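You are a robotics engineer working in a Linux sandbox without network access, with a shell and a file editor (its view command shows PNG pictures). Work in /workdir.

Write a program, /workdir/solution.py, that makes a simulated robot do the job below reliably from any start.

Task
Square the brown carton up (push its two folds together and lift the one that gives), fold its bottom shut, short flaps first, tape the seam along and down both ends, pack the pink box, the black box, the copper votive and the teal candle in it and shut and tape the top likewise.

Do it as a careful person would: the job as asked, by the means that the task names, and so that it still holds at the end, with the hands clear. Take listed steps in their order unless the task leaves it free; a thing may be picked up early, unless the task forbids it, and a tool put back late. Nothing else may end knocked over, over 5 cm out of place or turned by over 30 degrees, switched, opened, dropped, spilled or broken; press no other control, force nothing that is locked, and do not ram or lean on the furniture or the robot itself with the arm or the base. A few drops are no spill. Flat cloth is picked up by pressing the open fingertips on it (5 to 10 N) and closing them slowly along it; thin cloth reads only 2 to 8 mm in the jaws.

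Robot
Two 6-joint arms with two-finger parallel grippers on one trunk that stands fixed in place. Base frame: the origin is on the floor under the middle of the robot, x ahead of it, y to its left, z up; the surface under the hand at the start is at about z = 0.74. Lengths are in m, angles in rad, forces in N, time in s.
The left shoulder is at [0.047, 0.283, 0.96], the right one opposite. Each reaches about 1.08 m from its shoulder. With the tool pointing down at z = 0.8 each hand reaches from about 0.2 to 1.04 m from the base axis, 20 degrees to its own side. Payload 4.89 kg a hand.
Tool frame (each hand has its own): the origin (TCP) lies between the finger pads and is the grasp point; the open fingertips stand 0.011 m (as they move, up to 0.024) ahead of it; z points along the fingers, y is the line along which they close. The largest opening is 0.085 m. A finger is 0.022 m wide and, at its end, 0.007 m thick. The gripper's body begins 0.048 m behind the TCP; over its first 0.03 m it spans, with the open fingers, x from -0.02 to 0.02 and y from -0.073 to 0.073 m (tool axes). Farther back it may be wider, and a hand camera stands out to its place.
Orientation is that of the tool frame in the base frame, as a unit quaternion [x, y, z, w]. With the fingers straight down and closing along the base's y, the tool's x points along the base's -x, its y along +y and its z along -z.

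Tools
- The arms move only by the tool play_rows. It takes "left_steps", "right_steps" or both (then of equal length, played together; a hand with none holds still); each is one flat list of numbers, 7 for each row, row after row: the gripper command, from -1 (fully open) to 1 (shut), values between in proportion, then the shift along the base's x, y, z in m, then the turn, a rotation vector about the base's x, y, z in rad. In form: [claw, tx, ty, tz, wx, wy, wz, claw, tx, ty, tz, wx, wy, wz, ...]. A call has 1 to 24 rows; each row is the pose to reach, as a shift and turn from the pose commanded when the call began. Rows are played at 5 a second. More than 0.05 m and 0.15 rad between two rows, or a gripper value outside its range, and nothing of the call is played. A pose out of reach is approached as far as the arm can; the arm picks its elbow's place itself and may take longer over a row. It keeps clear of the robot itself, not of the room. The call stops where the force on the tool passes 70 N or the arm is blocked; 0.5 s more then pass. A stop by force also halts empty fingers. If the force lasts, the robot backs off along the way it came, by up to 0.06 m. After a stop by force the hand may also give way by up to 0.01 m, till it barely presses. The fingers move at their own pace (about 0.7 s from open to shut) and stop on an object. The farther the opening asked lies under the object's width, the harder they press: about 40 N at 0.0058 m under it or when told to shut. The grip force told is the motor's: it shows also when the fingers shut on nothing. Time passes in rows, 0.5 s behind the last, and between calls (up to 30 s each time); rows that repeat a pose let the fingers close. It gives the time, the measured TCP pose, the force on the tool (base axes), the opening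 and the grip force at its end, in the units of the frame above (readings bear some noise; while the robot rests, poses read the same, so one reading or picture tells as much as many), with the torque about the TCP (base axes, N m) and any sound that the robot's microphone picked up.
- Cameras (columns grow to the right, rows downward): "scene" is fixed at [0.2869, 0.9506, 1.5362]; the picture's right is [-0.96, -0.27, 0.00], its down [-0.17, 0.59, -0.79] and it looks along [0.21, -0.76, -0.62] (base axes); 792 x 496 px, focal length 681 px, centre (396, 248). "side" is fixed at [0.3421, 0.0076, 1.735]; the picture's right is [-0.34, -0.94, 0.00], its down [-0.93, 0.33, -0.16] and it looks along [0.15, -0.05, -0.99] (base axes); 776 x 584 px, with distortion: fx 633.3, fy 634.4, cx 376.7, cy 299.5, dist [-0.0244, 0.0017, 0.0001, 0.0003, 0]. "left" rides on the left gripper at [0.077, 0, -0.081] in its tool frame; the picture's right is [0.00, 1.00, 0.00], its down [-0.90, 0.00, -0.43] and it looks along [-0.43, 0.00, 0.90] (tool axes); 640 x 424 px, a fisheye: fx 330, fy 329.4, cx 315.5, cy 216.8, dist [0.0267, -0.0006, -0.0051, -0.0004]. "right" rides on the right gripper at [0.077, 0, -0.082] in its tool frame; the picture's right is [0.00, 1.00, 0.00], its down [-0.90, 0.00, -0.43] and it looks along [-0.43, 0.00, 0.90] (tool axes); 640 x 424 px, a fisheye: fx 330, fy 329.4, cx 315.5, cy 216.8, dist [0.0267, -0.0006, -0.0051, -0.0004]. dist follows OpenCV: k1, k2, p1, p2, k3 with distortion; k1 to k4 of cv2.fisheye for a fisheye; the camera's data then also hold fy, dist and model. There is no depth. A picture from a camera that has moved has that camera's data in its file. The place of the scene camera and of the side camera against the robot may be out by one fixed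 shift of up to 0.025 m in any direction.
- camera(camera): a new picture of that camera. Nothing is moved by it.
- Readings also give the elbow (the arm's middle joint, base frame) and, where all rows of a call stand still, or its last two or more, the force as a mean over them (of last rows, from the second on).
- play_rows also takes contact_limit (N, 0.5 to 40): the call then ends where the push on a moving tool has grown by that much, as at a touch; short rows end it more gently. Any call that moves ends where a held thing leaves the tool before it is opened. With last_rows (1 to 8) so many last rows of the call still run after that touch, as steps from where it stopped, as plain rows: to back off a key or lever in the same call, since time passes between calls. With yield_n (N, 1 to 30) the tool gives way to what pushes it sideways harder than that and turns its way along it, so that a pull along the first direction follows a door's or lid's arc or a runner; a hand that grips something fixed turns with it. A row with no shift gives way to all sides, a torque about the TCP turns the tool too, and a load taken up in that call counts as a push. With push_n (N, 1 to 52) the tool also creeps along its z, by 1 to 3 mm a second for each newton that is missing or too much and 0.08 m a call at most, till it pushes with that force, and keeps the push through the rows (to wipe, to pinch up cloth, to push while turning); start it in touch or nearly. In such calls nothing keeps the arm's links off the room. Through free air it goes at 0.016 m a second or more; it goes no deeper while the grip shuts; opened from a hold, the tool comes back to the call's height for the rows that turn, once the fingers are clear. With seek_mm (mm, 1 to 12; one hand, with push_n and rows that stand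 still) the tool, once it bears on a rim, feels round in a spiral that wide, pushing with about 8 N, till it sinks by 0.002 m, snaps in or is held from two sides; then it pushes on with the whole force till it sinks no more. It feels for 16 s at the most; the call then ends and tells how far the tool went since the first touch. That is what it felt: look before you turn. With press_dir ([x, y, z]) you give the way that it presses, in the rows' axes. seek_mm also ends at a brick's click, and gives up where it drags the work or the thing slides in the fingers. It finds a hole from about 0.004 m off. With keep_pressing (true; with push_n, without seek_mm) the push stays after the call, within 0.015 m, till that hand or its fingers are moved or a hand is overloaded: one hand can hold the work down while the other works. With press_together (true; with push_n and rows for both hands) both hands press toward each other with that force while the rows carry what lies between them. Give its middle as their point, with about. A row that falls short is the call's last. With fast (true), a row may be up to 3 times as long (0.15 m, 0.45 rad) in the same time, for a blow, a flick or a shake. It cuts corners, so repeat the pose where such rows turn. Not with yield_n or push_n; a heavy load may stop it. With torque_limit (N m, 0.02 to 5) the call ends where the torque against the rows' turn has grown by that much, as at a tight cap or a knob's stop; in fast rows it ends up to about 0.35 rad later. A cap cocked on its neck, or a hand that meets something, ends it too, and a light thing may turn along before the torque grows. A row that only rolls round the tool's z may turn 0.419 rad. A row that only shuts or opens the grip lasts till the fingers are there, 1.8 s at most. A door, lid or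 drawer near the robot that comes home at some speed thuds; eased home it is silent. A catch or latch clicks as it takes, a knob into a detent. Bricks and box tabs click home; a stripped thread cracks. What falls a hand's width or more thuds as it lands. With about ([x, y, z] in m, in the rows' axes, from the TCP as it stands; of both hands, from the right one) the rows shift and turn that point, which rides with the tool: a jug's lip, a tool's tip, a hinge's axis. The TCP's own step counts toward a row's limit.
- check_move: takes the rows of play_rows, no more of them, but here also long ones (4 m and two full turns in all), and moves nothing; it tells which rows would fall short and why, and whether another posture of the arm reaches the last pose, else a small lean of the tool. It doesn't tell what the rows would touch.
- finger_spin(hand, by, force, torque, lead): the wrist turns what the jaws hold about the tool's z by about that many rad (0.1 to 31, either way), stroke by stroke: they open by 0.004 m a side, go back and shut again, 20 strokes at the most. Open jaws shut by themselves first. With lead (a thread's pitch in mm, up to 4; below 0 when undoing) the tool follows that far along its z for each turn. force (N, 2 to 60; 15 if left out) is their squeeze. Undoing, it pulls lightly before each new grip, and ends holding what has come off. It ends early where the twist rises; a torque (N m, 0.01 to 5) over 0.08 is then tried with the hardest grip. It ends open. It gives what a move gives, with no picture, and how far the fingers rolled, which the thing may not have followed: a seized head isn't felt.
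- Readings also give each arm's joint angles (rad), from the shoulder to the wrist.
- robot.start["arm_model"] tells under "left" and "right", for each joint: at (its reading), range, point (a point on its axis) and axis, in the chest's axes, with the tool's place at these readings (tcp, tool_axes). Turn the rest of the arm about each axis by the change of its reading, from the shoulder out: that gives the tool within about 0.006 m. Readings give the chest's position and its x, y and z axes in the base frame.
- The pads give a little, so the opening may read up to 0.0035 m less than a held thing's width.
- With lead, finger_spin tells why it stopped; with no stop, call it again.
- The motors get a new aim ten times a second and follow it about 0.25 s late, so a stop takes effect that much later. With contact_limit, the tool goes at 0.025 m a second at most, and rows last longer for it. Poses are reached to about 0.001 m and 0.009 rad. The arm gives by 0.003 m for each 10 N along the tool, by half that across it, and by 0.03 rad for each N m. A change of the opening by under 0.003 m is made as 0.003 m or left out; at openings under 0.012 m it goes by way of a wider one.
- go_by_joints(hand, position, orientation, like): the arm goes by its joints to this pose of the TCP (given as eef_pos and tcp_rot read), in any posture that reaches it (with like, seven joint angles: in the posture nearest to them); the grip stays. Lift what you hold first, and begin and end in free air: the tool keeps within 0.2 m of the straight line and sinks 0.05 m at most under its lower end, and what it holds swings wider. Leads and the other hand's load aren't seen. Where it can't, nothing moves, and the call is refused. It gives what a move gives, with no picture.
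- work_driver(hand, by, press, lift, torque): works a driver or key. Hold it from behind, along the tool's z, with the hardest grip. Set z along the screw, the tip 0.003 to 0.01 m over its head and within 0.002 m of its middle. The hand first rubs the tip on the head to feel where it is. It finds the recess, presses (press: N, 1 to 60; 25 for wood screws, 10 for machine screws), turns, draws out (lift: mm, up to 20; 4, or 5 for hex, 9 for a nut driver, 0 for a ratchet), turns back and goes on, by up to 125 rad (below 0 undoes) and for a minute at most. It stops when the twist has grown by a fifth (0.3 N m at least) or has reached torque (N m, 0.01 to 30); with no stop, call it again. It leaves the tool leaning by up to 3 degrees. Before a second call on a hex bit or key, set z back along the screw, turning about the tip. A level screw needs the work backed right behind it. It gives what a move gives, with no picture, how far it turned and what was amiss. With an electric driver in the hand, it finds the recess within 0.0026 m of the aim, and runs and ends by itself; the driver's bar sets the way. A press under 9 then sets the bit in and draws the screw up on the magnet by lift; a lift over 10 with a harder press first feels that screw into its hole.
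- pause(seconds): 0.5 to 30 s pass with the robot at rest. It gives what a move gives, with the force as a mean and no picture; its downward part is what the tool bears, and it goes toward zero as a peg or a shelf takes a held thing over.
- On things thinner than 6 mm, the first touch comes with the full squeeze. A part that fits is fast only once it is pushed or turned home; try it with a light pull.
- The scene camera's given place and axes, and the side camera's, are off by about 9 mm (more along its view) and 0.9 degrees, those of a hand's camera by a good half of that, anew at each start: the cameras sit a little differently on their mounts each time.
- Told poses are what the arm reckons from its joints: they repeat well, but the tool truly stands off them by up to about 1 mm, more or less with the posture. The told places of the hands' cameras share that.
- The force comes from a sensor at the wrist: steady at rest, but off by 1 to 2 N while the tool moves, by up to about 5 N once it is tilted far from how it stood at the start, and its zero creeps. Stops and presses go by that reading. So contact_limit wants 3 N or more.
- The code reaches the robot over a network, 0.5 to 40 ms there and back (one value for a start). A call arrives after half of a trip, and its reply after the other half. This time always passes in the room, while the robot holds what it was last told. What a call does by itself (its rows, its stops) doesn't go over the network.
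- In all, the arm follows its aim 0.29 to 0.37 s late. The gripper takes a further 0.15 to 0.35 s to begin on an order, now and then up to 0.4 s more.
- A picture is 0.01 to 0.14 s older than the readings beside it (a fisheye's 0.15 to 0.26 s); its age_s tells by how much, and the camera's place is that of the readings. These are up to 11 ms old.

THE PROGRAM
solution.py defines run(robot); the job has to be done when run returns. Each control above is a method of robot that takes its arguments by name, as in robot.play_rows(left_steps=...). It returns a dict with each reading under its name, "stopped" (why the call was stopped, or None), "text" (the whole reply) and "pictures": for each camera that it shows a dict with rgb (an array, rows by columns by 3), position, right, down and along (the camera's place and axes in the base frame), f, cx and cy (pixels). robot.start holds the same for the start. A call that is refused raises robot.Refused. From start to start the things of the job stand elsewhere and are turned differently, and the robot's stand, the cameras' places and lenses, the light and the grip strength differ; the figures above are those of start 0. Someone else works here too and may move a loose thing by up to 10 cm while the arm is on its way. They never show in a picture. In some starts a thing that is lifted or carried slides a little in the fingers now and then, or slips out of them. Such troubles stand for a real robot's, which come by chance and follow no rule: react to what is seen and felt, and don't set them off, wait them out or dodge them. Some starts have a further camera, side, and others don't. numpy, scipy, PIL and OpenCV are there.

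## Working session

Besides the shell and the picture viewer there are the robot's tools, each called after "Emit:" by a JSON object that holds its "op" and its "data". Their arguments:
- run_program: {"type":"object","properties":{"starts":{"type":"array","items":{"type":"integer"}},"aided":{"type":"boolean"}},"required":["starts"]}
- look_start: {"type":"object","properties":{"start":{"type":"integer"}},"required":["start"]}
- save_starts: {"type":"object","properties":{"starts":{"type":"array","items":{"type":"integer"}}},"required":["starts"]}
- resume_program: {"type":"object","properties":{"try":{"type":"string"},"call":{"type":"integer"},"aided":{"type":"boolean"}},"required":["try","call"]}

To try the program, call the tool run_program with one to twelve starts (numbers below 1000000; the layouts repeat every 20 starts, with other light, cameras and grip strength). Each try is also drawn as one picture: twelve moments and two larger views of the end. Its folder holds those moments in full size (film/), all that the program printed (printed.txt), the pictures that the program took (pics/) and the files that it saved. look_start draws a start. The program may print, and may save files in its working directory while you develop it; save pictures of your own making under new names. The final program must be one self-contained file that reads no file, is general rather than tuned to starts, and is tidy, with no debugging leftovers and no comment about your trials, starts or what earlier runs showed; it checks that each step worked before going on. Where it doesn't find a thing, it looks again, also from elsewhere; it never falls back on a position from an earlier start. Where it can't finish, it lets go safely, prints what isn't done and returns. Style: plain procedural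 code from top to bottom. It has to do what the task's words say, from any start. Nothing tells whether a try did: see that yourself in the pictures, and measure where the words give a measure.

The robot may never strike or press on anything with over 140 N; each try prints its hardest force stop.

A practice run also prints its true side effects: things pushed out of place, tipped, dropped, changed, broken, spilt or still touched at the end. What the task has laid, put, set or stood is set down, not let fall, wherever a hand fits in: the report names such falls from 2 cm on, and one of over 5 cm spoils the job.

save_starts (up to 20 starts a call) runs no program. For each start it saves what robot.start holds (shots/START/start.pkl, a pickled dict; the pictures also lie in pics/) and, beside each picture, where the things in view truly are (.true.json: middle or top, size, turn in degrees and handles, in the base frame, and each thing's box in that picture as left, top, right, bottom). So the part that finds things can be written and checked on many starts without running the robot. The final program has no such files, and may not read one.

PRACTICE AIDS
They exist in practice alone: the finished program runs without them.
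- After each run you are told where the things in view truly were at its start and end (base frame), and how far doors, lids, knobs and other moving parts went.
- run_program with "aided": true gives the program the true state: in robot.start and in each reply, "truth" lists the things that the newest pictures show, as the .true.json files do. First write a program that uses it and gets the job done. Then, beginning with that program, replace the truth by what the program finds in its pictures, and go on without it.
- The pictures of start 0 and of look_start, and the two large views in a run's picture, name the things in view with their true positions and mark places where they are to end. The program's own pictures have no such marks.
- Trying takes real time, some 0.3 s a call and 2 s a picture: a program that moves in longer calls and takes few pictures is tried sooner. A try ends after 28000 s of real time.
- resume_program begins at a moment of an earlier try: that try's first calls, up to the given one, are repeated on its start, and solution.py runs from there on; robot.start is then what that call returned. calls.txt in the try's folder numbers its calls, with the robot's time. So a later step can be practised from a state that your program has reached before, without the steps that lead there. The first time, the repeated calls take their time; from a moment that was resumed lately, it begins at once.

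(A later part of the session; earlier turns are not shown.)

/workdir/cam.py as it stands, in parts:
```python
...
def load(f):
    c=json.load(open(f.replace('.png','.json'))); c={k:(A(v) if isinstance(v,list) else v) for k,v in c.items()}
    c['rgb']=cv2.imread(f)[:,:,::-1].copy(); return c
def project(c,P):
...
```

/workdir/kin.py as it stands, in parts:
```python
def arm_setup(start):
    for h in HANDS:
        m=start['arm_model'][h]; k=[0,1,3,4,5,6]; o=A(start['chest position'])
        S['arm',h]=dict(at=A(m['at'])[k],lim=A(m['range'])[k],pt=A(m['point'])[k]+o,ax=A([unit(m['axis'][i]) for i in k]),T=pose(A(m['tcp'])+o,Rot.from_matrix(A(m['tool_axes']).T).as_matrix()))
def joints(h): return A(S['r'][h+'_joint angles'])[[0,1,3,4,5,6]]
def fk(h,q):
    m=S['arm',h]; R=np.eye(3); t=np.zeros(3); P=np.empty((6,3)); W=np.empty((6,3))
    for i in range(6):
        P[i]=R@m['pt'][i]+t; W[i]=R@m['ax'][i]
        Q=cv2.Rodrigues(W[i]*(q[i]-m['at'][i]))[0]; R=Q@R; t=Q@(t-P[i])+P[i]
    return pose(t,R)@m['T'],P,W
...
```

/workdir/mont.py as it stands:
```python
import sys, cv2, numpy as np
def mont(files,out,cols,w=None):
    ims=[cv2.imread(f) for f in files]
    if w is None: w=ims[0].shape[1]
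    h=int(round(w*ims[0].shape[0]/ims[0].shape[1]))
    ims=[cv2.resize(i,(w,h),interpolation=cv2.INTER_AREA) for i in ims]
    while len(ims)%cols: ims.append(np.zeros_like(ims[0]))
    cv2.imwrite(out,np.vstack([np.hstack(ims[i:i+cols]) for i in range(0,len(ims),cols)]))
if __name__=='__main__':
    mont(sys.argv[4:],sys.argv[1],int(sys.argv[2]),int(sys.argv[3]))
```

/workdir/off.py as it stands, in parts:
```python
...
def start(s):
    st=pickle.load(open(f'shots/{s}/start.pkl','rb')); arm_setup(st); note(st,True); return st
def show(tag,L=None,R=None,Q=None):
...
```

View /workdir/start0/pics/000_scene.png

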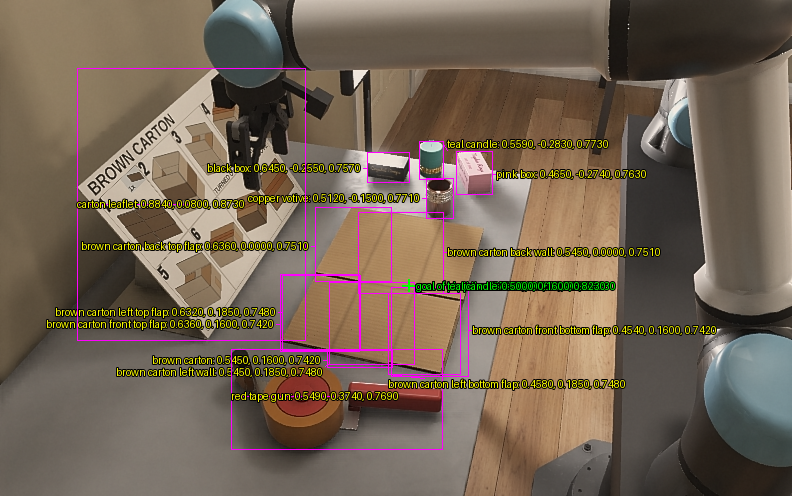

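View /workdir/start0/pics/000_side.png

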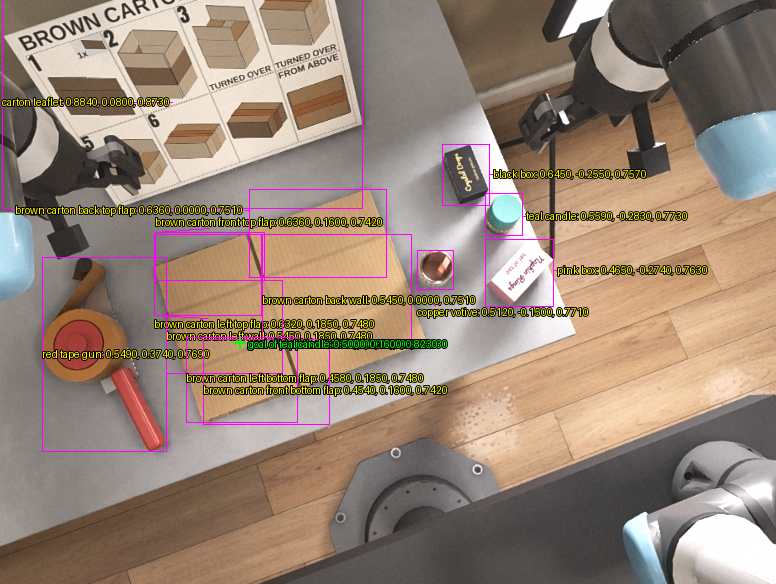

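```bash
cd /workdir && python3 -c "
import pickle,numpy as np,cv2,scipy
print(cv2.__version__,scipy.__version__,np.__version__,hasattr(cv2,'SIFT_create'))
s=pickle.load(open('shots/0/start.pkl','rb'))
print(s.keys())
for h in('left','right'):
    m=s['arm_model'][h]
    for k,v in m.items(): print(h,k,np.round(v,4).tolist())
print({k:(v if k!='rgb' else v.shape) for k,v in s['pictures']['left'].items()})
print(s['text'][:1500])
for i in range(20):
    s=pickle.load(open('shots/%d/start.pkl'%i,'rb')); print(i,np.round(s['left_eef_pos'],2),np.round(s['right_eef_pos'],2),list(s['pictures']),s['pictures']['left']['rgb'].shape,round(s['pictures']['left']['f']),s['chest position'])
"; cat shots/0/pics/*side.true.json | head -c 3000; for r in 014 019 020 021; do ls -l --time-style=full-iso runs/${r}_start0 | head -8; tail -1 runs/${r}_start0/calls.txt; done
```

```text
4.12.0 1.16.1 2.3.5 True
dict_keys(['stopped', 'text', 'time', 'left_eef_pos', 'left_tcp_rot', 'left_contact_force', 'left_ft_torque', 'left_opening', 'left_finger_force', 'left_joint angles', 'left_elbow', 'right_eef_pos', 'right_tcp_rot', 'right_contact_force', 'right_ft_torque', 'right_opening', 'right_finger_force', 'right_joint angles', 'right_elbow', 'chest position', 'chest axes', 'pictures', 'arm_model'])
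left at [0.0935, 0.3449, 0.0, 1.398, 1.7434, 1.5708, 0.0935]
left range [[-2.9671, 2.9671], [-1.6581, 1.9548], [0.0, 0.0], [0.0349, 2.8623], [-1.1519, 4.7648], [-2.9671, 2.9671], [-3.0543, 3.0543]]
left point [[0.06, 0.42, 0.0], [0.0471, 0.2826, 0.0], [0.0471, 0.2826, 0.0], [0.2024, 0.3996, 0.4], [0.5869, 0.3635, 0.3328], [0.5751, 0.2371, 0.3328], [0.6747, 0.2277, 0.2329]]
left axis [[0.0, 0.0, -1.0], [0.0934, 0.9956, 0.0], [0.0, 0.0, 0.0], [0.0934, 0.9956, 0.0], [-0.0934, -0.9956, 0.0], [0.9956, -0.0934, 0.0006], [-0.0006, 0.0001, 1.0]]
{"time_s": 0.0, "things": [{"name": "brown carton", "centre": [0.545, 0.16, 0.742], "size": [0.21, 0.101, 0.004], "yaw": -90.0, "tilt": 0, "foot_top_z": [0.74, 0.743]}, {"name": "pink box", "centre": [0.465, -0.274, 0.763], "size": [0.09, 0.048, 0.046], "yaw": 117.0, "tilt": 0, "foot_top_z": [0.74, 0.786], "box": [485, 239, 553, 306]}, {"name": "brown carton inside", "top": [0.5, 0.16, 0.823], "size": [0.198, 0.148], "yaw": -90.0}, {"name": "black box", "centre": [0.645, -0.255, 0.757], "size": [0.08, 0.045, 0.034], "yaw": 0.0, "tilt": 0, "foot_top_z": [0.74, 0.774], "box": [442, 144, 489, 205]}, {"name": "copper votive", "centre": [0.512, -0.15, 0.771], "size": [0.05, 0.05, 0.062], "yaw": 135.0, "tilt": 0, "foot_top_z": [0.74, 0.802], "box": [417, 250, 453, 289]}, {"name": "teal candle", "centre": [0.559, -0.283, 0.773], "size": [0.048, 0.048, 0.066], "yaw": 24.0, "tilt": 0, "foot_top_z": [0.74, 0.806], "box": [485, 193, 522, 235]}, {"name": "brown carton left top flap", "centre": [0.632, 0.185, 0.748], "handles": [[0.665, 0.185, 0.748]], "moves": "turns", "axis": [0.0, 1.0, -0.03], "pivot": [0.592, 0.185, 0.748], "now": 0.0, "shut_open": [90.0, 0.0], "box": [154, 234, 261, 315]}, {"name": "brown carton front top flap", "centre": [0.636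, 0.16, 0.742], "handles": [[0.669, 0.16, 0.742]], "moves": "turns", "axis": [0.0, -1.0, 0.0], "pivot": [0.596, 0.16, 0.742], "now": 0.0, "shut_open": [90.0, 0.0], "box": [155, 232, 264, 280]}, {"name": "brown carton left wall", "centre": [0.545, 0.185, 0.748], "moves": "turns", "axis": [-1.0, 0.0, 0.0], "pivot": [0.545, 0.105, 0.749], "now": 2.0, "shut_open": [90.0, 0.0], "box": [166, 280, 282, 373]}, {"name": "red tape gun", "centre": [0.549, 0.374, 0.769], "size": [0.307, 0.125, 0.058], "yaw": 10.0, "tilt": 0, "foot_top_z": [0.74, 0.798], "handles": [[0.46, 0.341, 0.769]], "box": [42, 257, 166, 451]}, {"name": "carton leaflet", "centre": [0.884, 0.08, 0.873], "size": [0.42, 0.193, 0.265], "yaw": -90.0, "tilt": 0, "foot_top_z": [0.74, 1.005], "box": [2, -6, 362, 208]}, {"name": "brown carton left bottom flap", "centre": [0.458, 0.185, 0.748], "handles": [[0.425, 0.159, 0.749]], "moves": "turns", "axis": [0.0, -1.0, 0.03], "pivot": [0.498, 0.185, 0.748], "now": 0.0, "shut_open": [90.0, 0.0], "box": [186, 337, 297, 422]}, {"name": "brown carton back top flap", "centre": [0.636, 0.0, 0.751], "handles": [[0.669, 0.0, 0.751]], "moves": "turns", "axis": [0.0, 1.0, 0.0], "pivot": [0.596, 0.0, 0.751], "now": 0.0, "shut_open": [90.0, 0.0], "box": [249, 189, 386, 277]}, {"name": "brown carton front bottom flap", "centre": [0.454, 0.16, 0.742], "handles": [[0.421, 0.194, 0.742]], "moves": "turns", "axis": [0.0, 1.0, 0.0], "pivot": [0.494, 0.16, 0.742], "now": 0.0, "shut_open": [90.0, 0.0], "box": [203, 339, 329, 424]}, {"name": "brown carton back wall", "centre": [0.545, 0.0, 0.751], "moves": "turns", "axis": [-1.0, 0.0, 0.0], "pivot": [0.545, -0.105, 0.749], "now": 178.0, "shut_open": [90.0, 0.0], "box": [262, 234, 411, 3total 1668
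-rw-r--r-- 1 agent agent    1966 1970-01-01 00:00:00.000000000 +0000 calls.txt
drwxr-xr-x 2 agent agent    4096 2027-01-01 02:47:19.961607982 +0000 film
-rw-r--r-- 1 agent agent 1667599 1970-01-01 00:00:00.000000000 +0000 film.png
drwxr-xr-x 2 agent agent    4096 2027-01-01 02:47:02.927902744 +0000 pics
-rw-r--r-- 1 agent agent    2634 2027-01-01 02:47:02.945575013 +0000 printed.txt
-rw-r--r-- 1 agent agent    7873 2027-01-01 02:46:02.439658440 +0000 solution.py
-rw-r--r-- 1 agent agent    8994 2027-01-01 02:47:02.945575013 +0000 state.pkl
104 129.1 s camera
total 1420
-rw-r--r-- 1 agent agent    3196 1970-01-01 00:00:00.000000000 +0000 calls.txt
drwxr-xr-x 2 agent agent    4096 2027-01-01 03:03:05.893642555 +0000 film
-rw-r--r-- 1 agent agent 1414208 1970-01-01 00:00:00.000000000 +0000 film.png
drwxr-xr-x 2 agent agent    4096 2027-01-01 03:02:40.802374363 +0000 pics
-rw-r--r-- 1 agent agent    2691 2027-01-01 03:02:40.809641638 +0000 printed.txt
-rw-r--r-- 1 agent agent    8134 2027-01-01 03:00:24.175269666 +0000 solution.py
-rw-r--r-- 1 agent agent   10904 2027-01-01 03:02:39.167472700 +0000 state.pkl
161 223.3 s camera
total 1664
-rw-r--r-- 1 agent agent    3810 1970-01-01 00:00:00.000000000 +0000 calls.txt
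drwxr-xr-x 2 agent agent    4096 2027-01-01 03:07:44.277652730 +0000 film
-rw-r--r-- 1 agent agent 1661713 1970-01-01 00:00:00.000000000 +0000 film.png
drwxr-xr-x 2 agent agent    4096 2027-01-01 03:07:29.987510216 +0000 pics
-rw-r--r-- 1 agent agent    2177 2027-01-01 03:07:30.005652208 +0000 printed.txt
-rw-r--r-- 1 agent agent    8585 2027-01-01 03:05:13.200902369 +0000 solution.py
-rw-r--r-- 1 agent agent   10522 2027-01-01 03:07:29.281652182 +0000 state.pkl
190 269.5 s camera
total 1684
-rw-r--r-- 1 agent agent    5034 1970-01-01 00:00:00.000000000 +0000 calls.txt
drwxr-xr-x 2 agent agent    4096 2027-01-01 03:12:32.397663260 +0000 film
-rw-r--r-- 1 agent agent 1669006 1970-01-01 00:00:00.000000000 +0000 film.png
drwxr-xr-x 2 agent agent    4096 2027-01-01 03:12:16.959112191 +0000 pics
-rw-r--r-- 1 agent agent    2894 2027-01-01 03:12:16.982318650 +0000 printed.txt
-rw-r--r-- 1 agent agent    8742 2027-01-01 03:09:32.191776052 +0000 solution.py
-rw-r--r-- 1 agent agent   18926 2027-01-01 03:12:16.982318650 +0000 state.pkl
247 384.1 s cameraTraceback (most recent call last):
  File "<string>", line 8, in <module>
    for k,v in m.items(): print(h,k,np.round(v,4).tolist())
                                    ~~~~~~~~^^^^^
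    return _wrapfunc(a, 'round', decimals=decimals, out=out)
    return _wrapit(obj, method, *args, **kwds)
    result = getattr(arr, method)(*args, **kwds)
numpy._core._exceptions._UFuncOutputCastingError: Cannot cast ufunc 'multiply' output from dtype('float64') to dtype('bool') with casting rule 'same_kind'
```

```bash
cd /workdir && python3 -c "
import pickle,numpy as np,cv2,scipy
s=pickle.load(open('shots/0/start.pkl','rb'))
for h in('left','right'):
    m=s['arm_model'][h]
    for k,v in m.items():
        if k!='range': print(h,k,v)
print({k:(v if k!='rgb' else v.shape) for k,v in s['pictures']['left'].items()})
for i in range(20):
    s=pickle.load(open('shots/%d/start.pkl'%i,'rb')); print(i,np.round(s['left_eef_pos'],2),np.round(s['right_eef_pos'],2),''.join(k[:2] for k in s['pictures']),s['pictures']['left']['rgb'].shape,round(s['pictures']['left']['f']),round(s['pictures']['right']['f']),s['chest position'])
"; python3 mont.py v/all_scene.png 4 480 $(for i in $(seq 0 19); do ls shots/$i/pics/*scene.png | head -1; done)
```

```text
left at [0.09355, 0.34488, 0.0, 1.39801, 1.74341, 1.5708, 0.09355]
left point [[0.06, 0.42, 0.0], [0.0471, 0.2826, 0.0], [0.0471, 0.2826, 0.0], [0.2024, 0.3996, 0.4], [0.5869, 0.3635, 0.3328], [0.5751, 0.2371, 0.3328], [0.6747, 0.2277, 0.2329]]
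left axis [[0.0, 0.0, -1.0], [0.0934, 0.9956, 0.0], [0.0, 0.0, 0.0], [0.0934, 0.9956, 0.0], [-0.0934, -0.9956, 0.0], [0.9956, -0.0934, 0.0006], [-0.0006, 0.0001, 1.0]]
left slides [False, False, False, False, False, False, False]
left tcp [0.6748, 0.2277, 0.0908]
left tool_axes [[-1.0, 0.0001, -0.0006], [0.0001, 1.0, -0.0001], [0.0006, -0.0001, -1.0]]
right at [-0.01693, -0.0007, 0.0, 1.68372, 1.68285, 1.56957, -0.01693]
right point [[0.06, -0.42, 0.0], [0.0623, -0.282, 0.0], [0.0623, -0.282, 0.0], [0.0598, -0.413, 0.425], [0.4493, -0.4196, 0.3811], [0.4515, -0.2926, 0.3811], [0.5514, -0.2942, 0.281]]
right axis [[0.0, 0.0, 1.0], [0.0169, 0.9999, 0.0], [0.0, 0.0, 0.0], [0.0169, 0.9999, 0.0], [-0.0169, -0.9999, 0.0], [-0.9999, 0.0169, 0.0003], [-0.0003, 0.0012, -1.0]]
right slides [False, False, False, False, False, False, False]
right tcp [0.5514, -0.294, 0.139]
right tool_axes [[-1.0, 0.0, 0.0003], [0.0, 1.0, 0.0012], [-0.0003, 0.0012, -1.0]]
{'position': array([0.5979, 0.2279, 1.132 ]), 'right': array([ 4.e-04,  1.e+00, -3.e-04]), 'down': array([ 9.024e-01, -3.000e-04,  4.309e-01]), 'along': array([ 4.309e-01, -4.000e-04, -9.024e-01]), 'f': 330.0, 'cx': 315.5, 'cy': 216.8, 'fy': 329.4, 'dist': array([ 0.0267, -0.0006, -0.0051, -0.0004]), 'model': 'fisheye', 'age_s': 0.239, 'rgb': (424, 640, 3)}
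0 [0.67 0.23 1.05] [ 0.55 -0.29  1.1 ] scrilesi (424, 640, 3) 330 330 [0.0001, -0.0001, 0.96]
1 [0.69 0.41 1.05] [ 0.55 -0.1   1.1 ] scrilesi (424, 640, 3) 330 330 [0.0001, -0.0, 0.9602]
2 [0.59 0.47 1.04] [ 0.55 -0.09  1.06] scrilesi (424, 640, 3) 330 330 [0.0001, 0.0001, 0.9597]
3 [0.58 0.35 1.06] [ 0.54 -0.15  1.1 ] scrilesi (424, 640, 3) 330 330 [0.0, -0.0001, 0.9602]
4 [0.62 0.25 1.  ] [ 0.52 -0.21  1.07] scrilesi (424, 640, 3) 330 330 [-0.0001, -0.0002, 0.96]
5 [0.58 0.47 1.03] [ 0.58 -0.13  1.01] scrilesi (424, 640, 3) 330 330 [0.0002, 0.0, 0.96]
6 [0.58 0.33 1.07] [ 0.57 -0.2   1.  ] scrilesi (424, 640, 3) 330 330 [0.0001, -0.0001, 0.96]
7 [0.6  0.32 1.07] [ 0.62 -0.2   1.03] scrilesi (424, 640, 3) 330 330 [-0.0002, -0.0, 0.9601]
8 [0.51 0.34 1.1 ] [ 0.58 -0.13  1.09] scrilesi (424, 640, 3) 330 330 [-0.0, -0.0001, 0.9603]
9 [0.56 0.25 1.06] [ 0.52 -0.21  1.07] scrilesi (424, 640, 3) 330 330 [0.0, -0.0002, 0.9601]
10 [0.55 0.49 1.09] [0.56 0.   1.05] scrilesi (424, 640, 3) 330 330 [0.0, -0.0, 0.9599]
11 [0.56 0.56 1.07] [ 0.56 -0.01  1.  ] scrilesi (424, 640, 3) 330 330 [0.0, 0.0001, 0.9599]
12 [0.58 0.49 1.02] [ 0.55 -0.08  1.01] scrilesi (424, 640, 3) 330 330 [0.0002, 0.0001, 0.9598]
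13 [0.58 0.42 1.04] [ 0.55 -0.12  1.08] scrilesi (424, 640, 3) 330 330 [0.0001, 0.0, 0.9601]
14 [0.7  0.37 1.02] [ 0.63 -0.22  1.06] scrilesi (424, 640, 3) 330 330 [0.0001, 0.0, 0.96]
15 [0.58 0.3  1.02] [ 0.62 -0.15  1.01] scrilesi (424, 640, 3) 330 330 [0.0002, 0.0, 0.96]
16 [0.5  0.25 1.03] [ 0.54 -0.16  1.07] scrilesi (424, 640, 3) 330 330 [0.0, -0.0002, 0.96]
17 [0.67 0.41 0.99] [ 0.64 -0.21  1.01] scrilesi (424, 640, 3) 330 330 [-0.0001, -0.0001, 0.9599]
18 [0.67 0.24 1.06] [ 0.62 -0.21  1.02] scrilesi (424, 640, 3) 330 330 [0.0, -0.0, 0.9601]
19 [0.68 0.42 1.06] [ 0.55 -0.13  1.  ] scrilesi (424, 640, 3) 330 330 [-0.0, -0.0, 0.96]
```

View /workdir/v/all_scene.png

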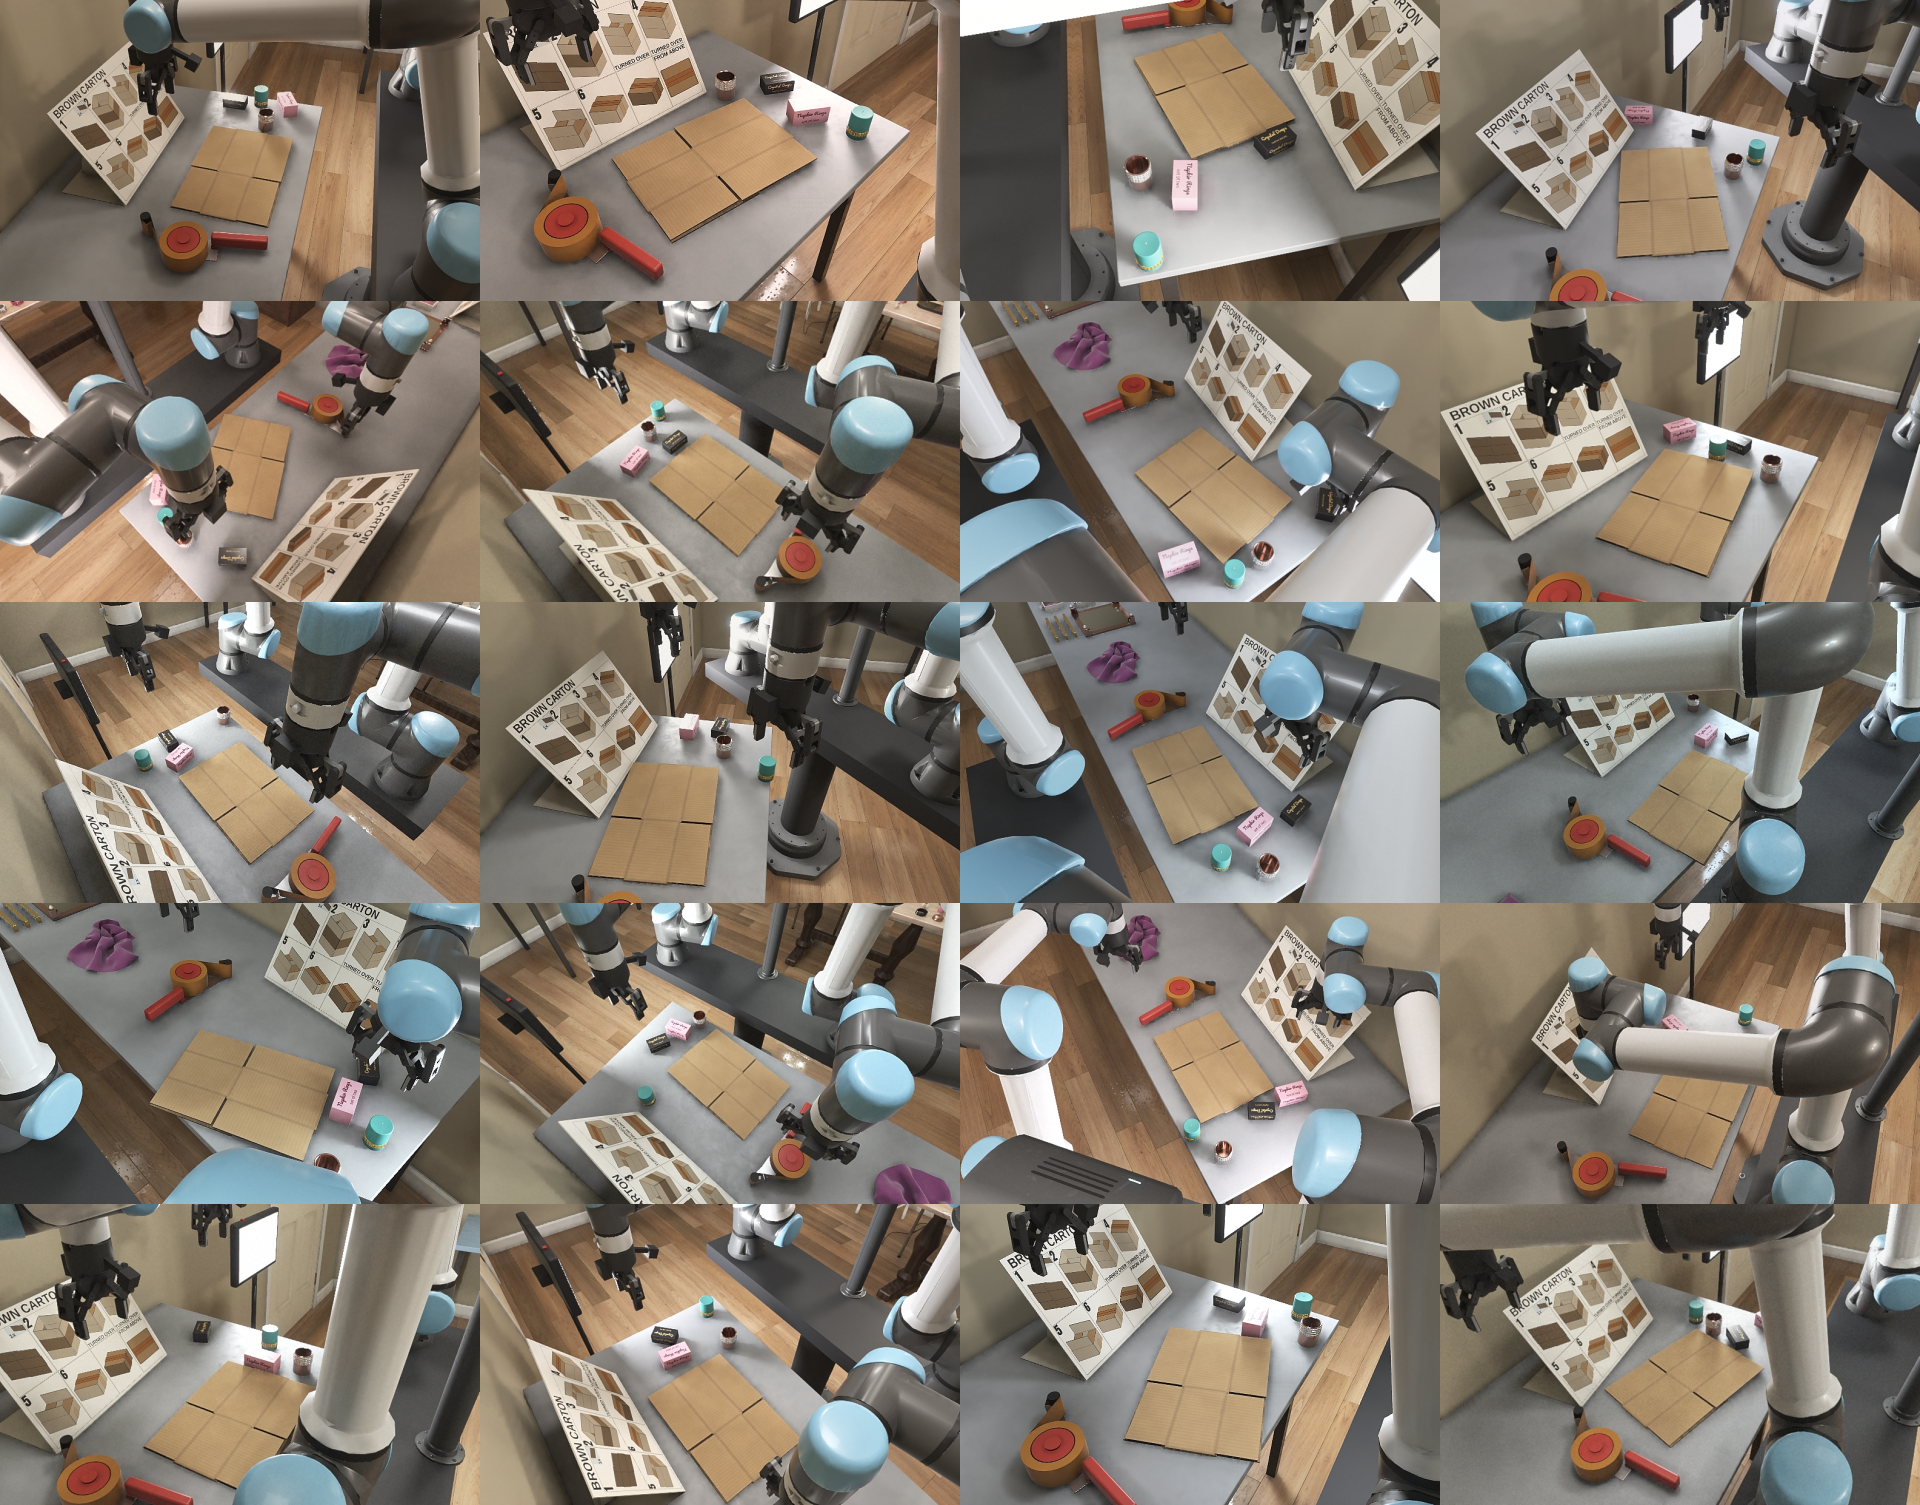

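```bash
cd /workdir && cat > t1.py <<'E'
from cam import *
import glob
out=[]
for s in (5,8,13,17):
    c=load(glob.glob(f'shots/{s}/pics/*scene.png')[0]); im=c['rgb'][:,:,::-1].copy()
    def line(a,b,col):
        p=project(c,np.linspace(a,b,20)).astype(np.int32); cv2.polylines(im,[p],False,col,1)
    for z,col in((.797,(0,255,0)),):
        for x in(-.1,0,.1,.15): line([x,-.5,z],[x,.5,z],col)
        for y in(-.2,0,.2): line([-.1,y,z],[.15,y,z],col)
    line([0,0,.8],[0,0,1.3],(0,0,255)); line([-.06,0,.8],[-.06,0,1.3],(255,0,255))
    out.append(im[:496,:792])
h=min(o.shape[0] for o in out); w=min(o.shape[1] for o in out); out=[o[:h,:w] for o in out]
cv2.imwrite('v/a.png',np.vstack([np.hstack(out[:2]),np.hstack(out[2:])]))
E
python3 t1.py
```

```text
(no output)
```

View /workdir/v/a.png

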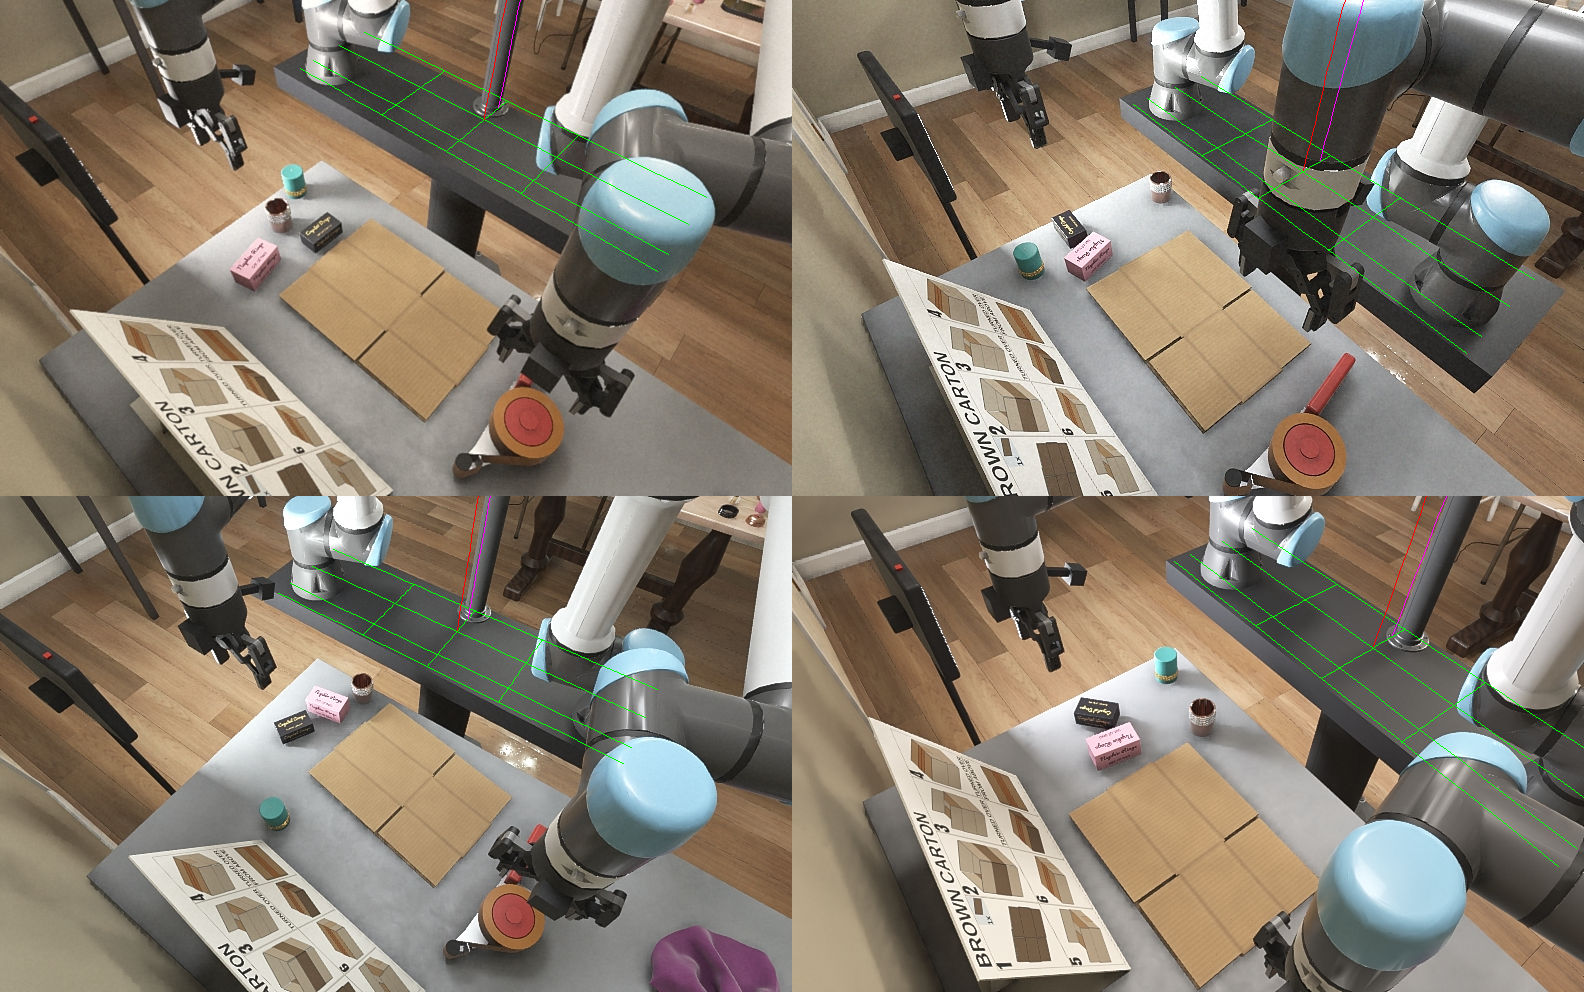

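```bash
mkdir -p /workdir/src && cd /workdir/src && cat > p0_base.py <<'E'
"""Set up a flat carton, tape its bottom, pack four goods in it and tape its top, with two arms."""
import itertools

import cv2
import numpy as np
from scipy.optimize import least_squares
from scipy.spatial.transform import Rotation

X, Y, Z = np.eye(3)
HANDS = ('left', 'right')
SIDE = {'left': 1, 'right': -1}
WIDE = 0.085

# What the program knows: the last readings, what it has commanded, and where things are.
W = {}


class Stuck(Exception):
    """A step did not work and cannot be made good."""


# ---------------------------------------------------------------- poses

inv = np.linalg.inv
norm = np.linalg.norm


def vec(*values):
    return np.array(values[0] if len(values) == 1 else values, float)


def unit(v):
    return vec(v) / np.maximum(norm(v, axis=-1, keepdims=True), 1e-12)


def sin(degrees):
    return np.sin(np.radians(degrees))


def cos(degrees):
    return np.cos(np.radians(degrees))


def pose(place, axes=np.eye(3)):
    T = np.eye(4)
    T[:3, :3], T[:3, 3] = axes, place
    return T


def shift(*way):
    return pose(vec(*way))


def up(height):
    return shift(0, 0, height)


def turn(axis, degrees, point=(0, 0, 0)):
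    R = Rotation.from_rotvec(unit(axis) * np.radians(degrees)).as_matrix()
    return pose(vec(point) - R @ vec(point), R)


def flat_pose(x, y, yaw):
    """A frame on the table top."""
    return shift(x, y, W['table']) @ turn(Z, yaw)


def heading(T):
    return np.degrees(np.arctan2(T[1, 0], T[0, 0]))


def wrap(degrees, period=360):
    return (degrees + period / 2) % period - period / 2


def apply(T, points):
    return vec(points) @ T[:3, :3].T + T[:3, 3]


def tool(place, z, x):
    z = unit(z)
    x = unit(x - z * (x @ z))
    return pose(place, np.c_[x, np.cross(z, x), z])


def tip_ahead(opening):
    """How far the fingertips stand ahead of the TCP."""
    return np.sqrt(0.057 ** 2 - (opening / 2 - 0.005) ** 2) - 0.0325


def tip(place, z, x, opening=0.0):
    """The tool pose that has the middle between the fingertips at this place."""
    return tool(vec(place) - unit(z) * tip_ahead(opening), z, x)


def lean(degrees, toward):
    """The way the fingers point when the hand leans over from the vertical."""
    return -Z * cos(degrees) - unit(toward) * sin(degrees)


def between(T0, T1):
    return T1[:3, 3] - T0[:3, 3], Rotation.from_matrix(T1[:3, :3] @ T0[:3, :3].T).as_rotvec()


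def blend(T0, T1, share):
    way, spin = between(T0, T1)
    return pose(T0[:3, 3] + share * way, Rotation.from_rotvec(share * spin).as_matrix() @ T0[:3, :3])


# ---------------------------------------------------------------- talking to the robot

def note(reply, settle=()):
    """Keep the readings; for the hands in settle, further moves count from where they truly are."""
    if 'left_eef_pos' in reply:
        W['reply'] = {key: value for key, value in reply.items() if key != 'pictures'}
        for hand in HANDS:
            W['at'][hand] = pose(reply[hand + '_eef_pos'], Rotation.from_quat(reply[hand + '_tcp_rot']).as_matrix())
            if hand in settle:
                W['aim'][hand] = W['at'][hand]


def force(hand):
    return vec(W['reply'][hand + '_contact_force'])


def opening(hand):
    return W['reply'][hand + '_opening']


def joints(hand):
    return np.delete(W['reply'][hand + '_joint angles'], 2)


def play(rows, **options):
    """Play one pose a row for each hand given. Returns why the robot stopped, or None."""
    total = len(next(iter(rows.values())))
    done = 0
    while done < total:
        count = int(np.ceil((total - done) / np.ceil((total - done) / 24)))
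        steps = {}
        for hand, poses in rows.items():
            claw = float(np.clip(1 - 2 * W['grip'][hand] / WIDE, -1, 1))
            steps[hand + '_steps'] = [float(value) for T in poses[done:done + count]
                                      for value in (claw, *np.concatenate(between(W['aim'][hand], T)))]
        reply = W['robot'].play_rows(**steps, **options)
        done += count
        W['aim'].update({hand: poses[done - 1] for hand, poses in rows.items()})
        stop = reply['stopped'] or ('out of reach' if 'hand out of reach' in reply['text'] else None)
        note(reply, rows if stop or 'push_n' in options else ())
        W['heard'] += [line for line in reply['text'].split('\n') if line.startswith('heard')]
        if stop:
            return stop
    return None


def move(left=None, right=None, step=0.04, hold=0, **options):
    """Go straight from pose to pose, both hands in step. Returns why the robot stopped, or None."""
    paths = {hand: [path] if np.ndim(path) == 2 else list(path)
             for hand, path in zip(HANDS, (left, right)) if path is not None}
    length = max(map(len, paths.values()))
    paths = {hand: [W['aim'][hand]] + path + path[-1:] * (length - len(path)) for hand, path in paths.items()}
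    rows = {hand: [] for hand in paths}
    for i in range(length):
        legs = [between(path[i], path[i + 1]) for path in paths.values()]
        count = int(max(max(norm(way) / step, norm(spin) / 0.145) for way, spin in legs) - 1e-6) + 1
        for hand, path in paths.items():
            rows[hand] += [blend(path[i], path[i + 1], (k + 1) / count) for k in range(count)]
    return play({hand: poses + poses[-1:] * hold for hand, poses in rows.items()}, **options)


def must(stop, doing):
    if stop:
        raise Stuck('%s: %s' % (doing, stop))


def grip(hold=3, **openings):
    W['grip'].update(openings)
    return move(**{hand: W['aim'][hand] for hand in openings}, hold=hold)


E
cat > p1_arm.py <<'E'
# ---------------------------------------------------------------- the arms and the room they need

UPPER_ARM, FOREARM, WRIST_OFFSET, WRIST_LINK, HAND_LENGTH = 0.425, 0.392, 0.134, 0.1, 0.242


def skeleton(hand, q):
    """The tool poses, and balls round the arm's links, for joint angles q[..., 6]."""
    side, base = SIDE[hand], W['base'][hand]
    pan, shoulder, elbow, wrist, swivel, roll = np.moveaxis(q, -1, 0)[..., None]
    out = np.cos(pan) * X - side * np.sin(pan) * Y
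    inward = -np.sin(pan) * X - side * np.cos(pan) * Y
    upper, fore, back = (np.sin(a) * out + np.cos(a) * Z for a in (shoulder, shoulder + elbow, shoulder + elbow - wrist))
    link = side * np.cross(back, inward)
    z = np.cos(swivel) * inward - np.sin(swivel) * back
    x = side * np.sin(roll) * np.cross(z, link) - np.cos(roll) * link
    p_elbow = base + UPPER_ARM * upper
    p_wrist = p_elbow + FOREARM * fore
    p_link = p_wrist + WRIST_OFFSET * inward
    p_hand = p_link + WRIST_LINK * link
    T = np.zeros(q.shape[:-1] + (4, 4))
    T[..., :3, :], T[..., 3, 3] = np.stack([x, np.cross(z, x), z, p_hand + HAND_LENGTH * z], -1), 1
    balls = [base + 0.138 * inward + k * UPPER_ARM * upper for k in np.linspace(0, 1, 7)]
    balls += [p_elbow + 0.07 * inward, p_elbow + 0.01 * inward]
    balls += [p_elbow + 0.007 * inward + k * FOREARM * fore for k in np.linspace(1 / 7, 1, 7)]
    balls += [p_wrist - 0.02 * inward, p_wrist + 0.06 * inward, p_link - 0.02 * link, p_link + 0.04 * link]
    balls += [p_hand + k * z for k in (-0.02, 0.03, 0.08)]
    return T, np.stack(balls, -2)


ARM_RADII = vec([0.068] + [0.056] * 5 + [0.068, 0.062, 0.06] + [0.044] * 7 + [0.046] * 4 + [0.046, 0.043, 0.043])


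def solve_joints(hand, T):
    """Joint angles for tool poses T[..., 4, 4], with the elbow up; nan where the arm is too short."""
    side = SIDE[hand]
    x, z = T[..., :3, 0], T[..., :3, 2]
    d = T[..., :3, 3] - HAND_LENGTH * z - W['base'][hand]
    with np.errstate(invalid='ignore'):
        radius = np.sqrt(d[..., 0] ** 2 + d[..., 1] ** 2 - WRIST_OFFSET ** 2)
        pan = -side * np.arctan2(d[..., 1], d[..., 0]) - np.arctan2(WRIST_OFFSET, radius)
        out = np.cos(pan)[..., None] * X - side * np.sin(pan)[..., None] * Y
        inward = -np.sin(pan)[..., None] * X - side * np.cos(pan)[..., None] * Y
        swivel = np.arccos(np.sum(z * inward, -1))
        pitch = np.arctan2(-np.sum(z * out, -1), -z[..., 2])
        link = np.cos(pitch)[..., None] * out - np.sin(pitch)[..., None] * Z
        a, b = radius - WRIST_LINK * np.cos(pitch), d[..., 2] + WRIST_LINK * np.sin(pitch)
        elbow = np.arccos((a * a + b * b - UPPER_ARM ** 2 - FOREARM ** 2) / (2 * UPPER_ARM * FOREARM))
    shoulder = np.arctan2(a, b) - np.arctan2(FOREARM * np.sin(elbow), UPPER_ARM + FOREARM * np.cos(elbow))
    roll = np.arctan2(side * np.sum(x * np.cross(z, link), -1), -np.sum(x * link, -1))
    return np.stack([pan, shoulder, elbow, shoulder + elbow - pitch, swivel, roll], -1)


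def hand_balls(gap):
    """Balls (x, y, z, radius) round the gripper and its camera, in the tool frame."""
    end, half = tip_ahead(gap), gap / 2
    finger = [(x, half + 0.0035, end - 0.004, 0.005) for x in (-0.007, 0.007)]
    finger += [(x, half + 0.007, end - 0.018, 0.009) for x in (-0.004, 0.004)]
    finger += [(0, half + 0.011, end - 0.034, 0.013), (0, half / 2 + 0.03, -0.04, 0.017), (0, 0.04 + half / 4, -0.063, 0.022)]
    body = [(0, 0, -0.075, 0.03), (0, 0, -0.115, 0.042), (-0.034, 0, -0.105, 0.028), (0.074, 0, -0.097, 0.028), (0.045, 0, -0.108, 0.024)]
    return vec(body + finger + [(x, -y, z, r) for x, y, z, r in finger])


def block(T, size):
    """An obstacle, as the six planes of a box that stands on the origin of frame T."""
    normals = np.r_[T[:3, :3].T, -T[:3, :3].T]
    reach = vec(size[0] / 2, size[1] / 2, size[2], size[0] / 2, size[1] / 2, 0)
    return np.c_[normals, -normals @ T[:3, 3] - reach]


def ball_gap(balls, obstacles):
    """How far balls[..., n, 4] stay from the nearest obstacle."""
    gap = np.full(balls.shape[:-2], np.inf)
    for planes in obstacles:
        outside = (balls[..., :3] @ planes[:, :3].T + planes[:, 3]).max(-1)
        gap = np.minimum(gap, (outside - balls[..., 3]).min(-1))
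    return gap


def pair_gap(a, b):
    squares = (np.sum(a[..., :3] ** 2, -1)[..., :, None] + np.sum(b[..., :3] ** 2, -1)[..., None, :]
               - 2 * a[..., :3] @ np.swapaxes(b[..., :3], -1, -2))
    return (np.sqrt(np.abs(squares)) - a[..., :, None, 3] - b[..., None, :, 3]).min((-1, -2))


def carried(T, balls):
    """Balls that ride with the poses T[..., 4, 4]."""
    centres = balls[:, :3] @ np.swapaxes(T[..., :3, :3], -1, -2) + T[..., None, :3, 3]
    return np.concatenate([centres, np.broadcast_to(balls[:, 3:], centres.shape[:-1] + (1,))], -1)


def arm_balls(hand, q, gap, load=None):
    T, centres = skeleton(hand, q)
    arm = np.concatenate([centres, np.broadcast_to(ARM_RADII[:, None], centres.shape[:-1] + (1,))], -1)
    return np.concatenate([arm, carried(T, hand_balls(gap) if load is None else np.r_[hand_balls(gap), load])], -2)


def arm_room(hand, q, balls, obstacles):
    """The least room that an arm has to obstacles, to itself and (as a length) to its joints' limits."""
    low, high = W['limits'][hand]
    slack = np.minimum(q - low, high - q).min(-1) * 0.3
    own = np.minimum(pair_gap(balls[..., :5, :], balls[..., 18:, :]), pair_gap(balls[..., 9:17, :], balls[..., 23:, :])) + 0.015
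    table = (balls[..., 2] - balls[..., 3]).min(-1) - W['table'] + 0.025
    return np.nan_to_num(np.min([slack, own, table, ball_gap(balls, obstacles)], 0), nan=-1)


def room(q, obstacles, gaps, loads=None):
    """The least room that the arms have at joint angles q[hand][..., 6]."""
    balls = {hand: arm_balls(hand, q[hand], gaps[hand], (loads or {}).get(hand)) for hand in q}
    least = [arm_room(hand, q[hand], balls[hand], obstacles) for hand in q]
    if len(q) == 2:
        least.append(np.nan_to_num(pair_gap(balls['left'][..., 6:, :], balls['right'][..., 6:, :]), nan=-1))
    return np.min(np.broadcast_arrays(*least), 0)


def obstacles(*but):
    return [planes for name, planes in W['blocks'].items() if name not in but]


def joint_route(start, goal, blocks, gaps, moving):
    """Corner points (12 angles each) of a short way between two postures that keeps clear of everything."""
    def judge(corners):
        share = np.linspace(0, 1, 15)[:, None]
        q = (corners[:, :-1, None] * (1 - share) + corners[:, 1:, None] * share).reshape(len(corners), -1, 12)
        free = room({'left': q[..., :6], 'right': q[..., 6:]}, blocks, gaps, W['load'])
        near = np.minimum(free[:, :1] + 0.05 * np.abs(q - start).max(-1), free[:, -1:] + 0.05 * np.abs(q - goal).max(-1))
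        lack = np.maximum(np.minimum(0.04, near - 0.003) - free, 0).max(1)
        return np.abs(np.diff(corners, axis=1)).max(-1).sum(-1) + 150 * lack, lack

    best = np.linspace(start, goal, 4)
    cost, lack = (value[0] for value in judge(best[None]))
    dice = np.random.default_rng(0)
    spread = moving * np.tile([0.3, 0.25, 0.25, 0.35, 0.35, 0.4], 2)
    for attempt in range(16):
        if lack < (0.002 if attempt < 4 else 0.012):
            break
        corners = np.repeat(best[None], 60, 0)
        if attempt % 4 == 0:
            share = np.repeat(np.sort(dice.choice([0, 0.3, 0.7, 1], (60, 2, 2)), 1), 6, 2)
            corners[:, 1:3] = start + share * (goal - start)
            corners[:, 1:3, [1, 7]] -= moving[[1, 7]] * dice.uniform(0, 0.4, (60, 1, 2))
        corners[:, 1:3] += dice.normal(size=(60, 2, 12)) * spread * dice.uniform(0, 1, (60, 1, 1)) ** 2
        costs, lacks = judge(corners)
        if costs.min() < cost:
            best, cost, lack = corners[costs.argmin()], costs.min(), lacks[costs.argmin()]
    if lack > 0.028:
        raise Stuck('no free way for the arms')
    return best


def travel(left=None, right=None, but=(), **openings):
    """Take the hands through free air to these poses, round whatever stands in the way."""
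    goals = {hand: T for hand, T in zip(HANDS, (left, right)) if T is not None}
    gaps = {hand: max(opening(hand), openings.get(hand + '_gap', 0)) for hand in HANDS}
    W['grip'].update({key[:-4]: value for key, value in openings.items()})
    for _ in range(3):
        start = np.concatenate([solve_joints(hand, W['aim'][hand]) for hand in HANDS])
        goal = np.concatenate([solve_joints(hand, goals.get(hand, W['aim'][hand])) for hand in HANDS])
        if np.isnan(goal + start).any():
            raise Stuck('a pose is out of reach')
        corners = joint_route(start, goal, obstacles(*but), gaps, np.repeat([hand in goals for hand in HANDS], 6))
        fine = np.concatenate([np.linspace(a, b, 80) for a, b in zip(corners, corners[1:])])
        poses = {hand: skeleton(hand, fine[:, 6 * i:6 * i + 6])[0] for i, hand in enumerate(HANDS) if hand in goals}
        effort = [np.abs(np.diff(fine, axis=0)).max(1) / 0.16]
        for T in poses.values():
            effort.append(norm(np.diff(T[:, :3, 3], axis=0), axis=1) / 0.042)
            effort.append(norm(np.diff(T[:, :3, :3], axis=0), axis=(1, 2)) / np.sqrt(2) / 0.125)
        spent = np.r_[0, np.cumsum(np.max(effort, 0))]
        picks = np.searchsorted(spent, np.linspace(0, spent[-1], int(spent[-1]) + 2)[1:-1])
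        stop = move(**{hand: [*T[picks], goals[hand]] for hand, T in poses.items()}, step=0.049, hold=2)
        if not stop:
            note(W['reply'], goals)
            return
    must(stop, 'on the way')


def start_up(robot):
    W.update(robot=robot, at={}, aim={}, grip={}, load={}, heard=[], base={}, limits={}, table=0.74)
    note(robot.start, HANDS)
    for hand in HANDS:
        model = robot.start['arm_model'][hand]
        W['grip'][hand] = opening(hand)
        W['base'][hand] = vec(robot.start['chest position']) + model['point'][0]
        W['limits'][hand] = np.delete(model['range'], 2, 0).T
        W['limits'][hand][:, 4] = np.radians([15, 165])
        W['limits'][hand][0, 2] = np.radians(15)
    W['blocks'] = {'bench': block(up(0.7), (0.35, 1.3, 0.1)), 'mast': block(shift(-0.06, 0, 0.7), (0.06, 0.06, 1.2))}


E
cd .. && cat > t1.py <<'E'
import pickle,time
exec(open('src/p0_base.py').read()+open('src/p1_arm.py').read())
class R: pass
for s in (0,5,11):
    r=R(); r.start=pickle.load(open(f'shots/{s}/start.pkl','rb')); start_up(r)
    for h in HANDS:
        q=joints(h); T,b=skeleton(h,q); print(np.round(between(T,W['at'][h]),4).ravel(),np.round(solve_joints(h,W['at'][h])-q,4))
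import lib; exec('from lib import S,A,Rot\n'+open('kin.py').read().split('def ik')[0].replace('def joints','def jj')); arm_setup(r.start)
rng=np.random.default_rng(0)
for h in HANDS:
  for i in range(3):
    q=joints(h)+rng.uniform(-.8,.8,6); T=skeleton(h,q)[0]; print(np.round(between(T,fk(h,q)[0]),4).ravel(),np.round(solve_joints(h,T)-q,4))
q={h:joints(h)+rng.normal(size=(60,45,6))*.1 for h in HANDS}
t=time.time(); f=room(q,obstacles()*5,{'left':.08,'right':.08}); print(time.time()-t,f.min(),f.max())
E
python3 t1.py
```

```text
[-0.0002  0.0001  0.0006 -0.0002  0.      0.    ] [-0.0002 -0.0009 -0.0005 -0.0013 -0.0002 -0.0002]
[ 0.0002  0.0001  0.0006  0.0002 -0.002  -0.    ] [ 0.0001 -0.0008 -0.0002  0.001  -0.0002  0.0001]
[-0.      0.0008  0.0001 -0.0002 -0.0001 -0.    ] [-0.0016  0.0001 -0.0003 -0.0002 -0.0002 -0.0016]
[-0.0004  0.0005 -0.0007 -0.0004  0.002   0.002 ] [ 0.0009  0.001  -0.0001 -0.0011 -0.0002 -0.0011]
[ 0.0002 -0.0004  0.0001 -0.0002 -0.0001 -0.    ] [ 0.0007  0.0001 -0.0003 -0.0002 -0.0002  0.0007]
[-0.0003 -0.0001 -0.0004 -0.0007  0.0019  0.    ] [-0.      0.0004 -0.0001 -0.0017 -0.0002 -0.    ]
[ 0.0001  0.0001 -0.      0.      0.     -0.    ] [-0. -0.  0.  0.  0. -0.]
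[-0.      0.     -0.0001  0.      0.     -0.    ] [-0.  0.  0.  0.  0.  0.]
[ 0.  0. -0. -0.  0. -0.] [-0. -0.  0.  0.  0. -0.]
[-0.     -0.     -0.0001 -0.      0.0002  0.0001] [-0. -0.  0.  0.  0.  0.]
[-0.     -0.     -0.0001 -0.0001  0.0002  0.0001] [ 0. -0. -0. -0.  0.  0.]
[ 0.      0.     -0.0001 -0.0002  0.0001  0.    ] [-0.  0.  0.  0. -0. -0.]
0.3140254020690918 0.013964640212185554 0.09190000000000004
```

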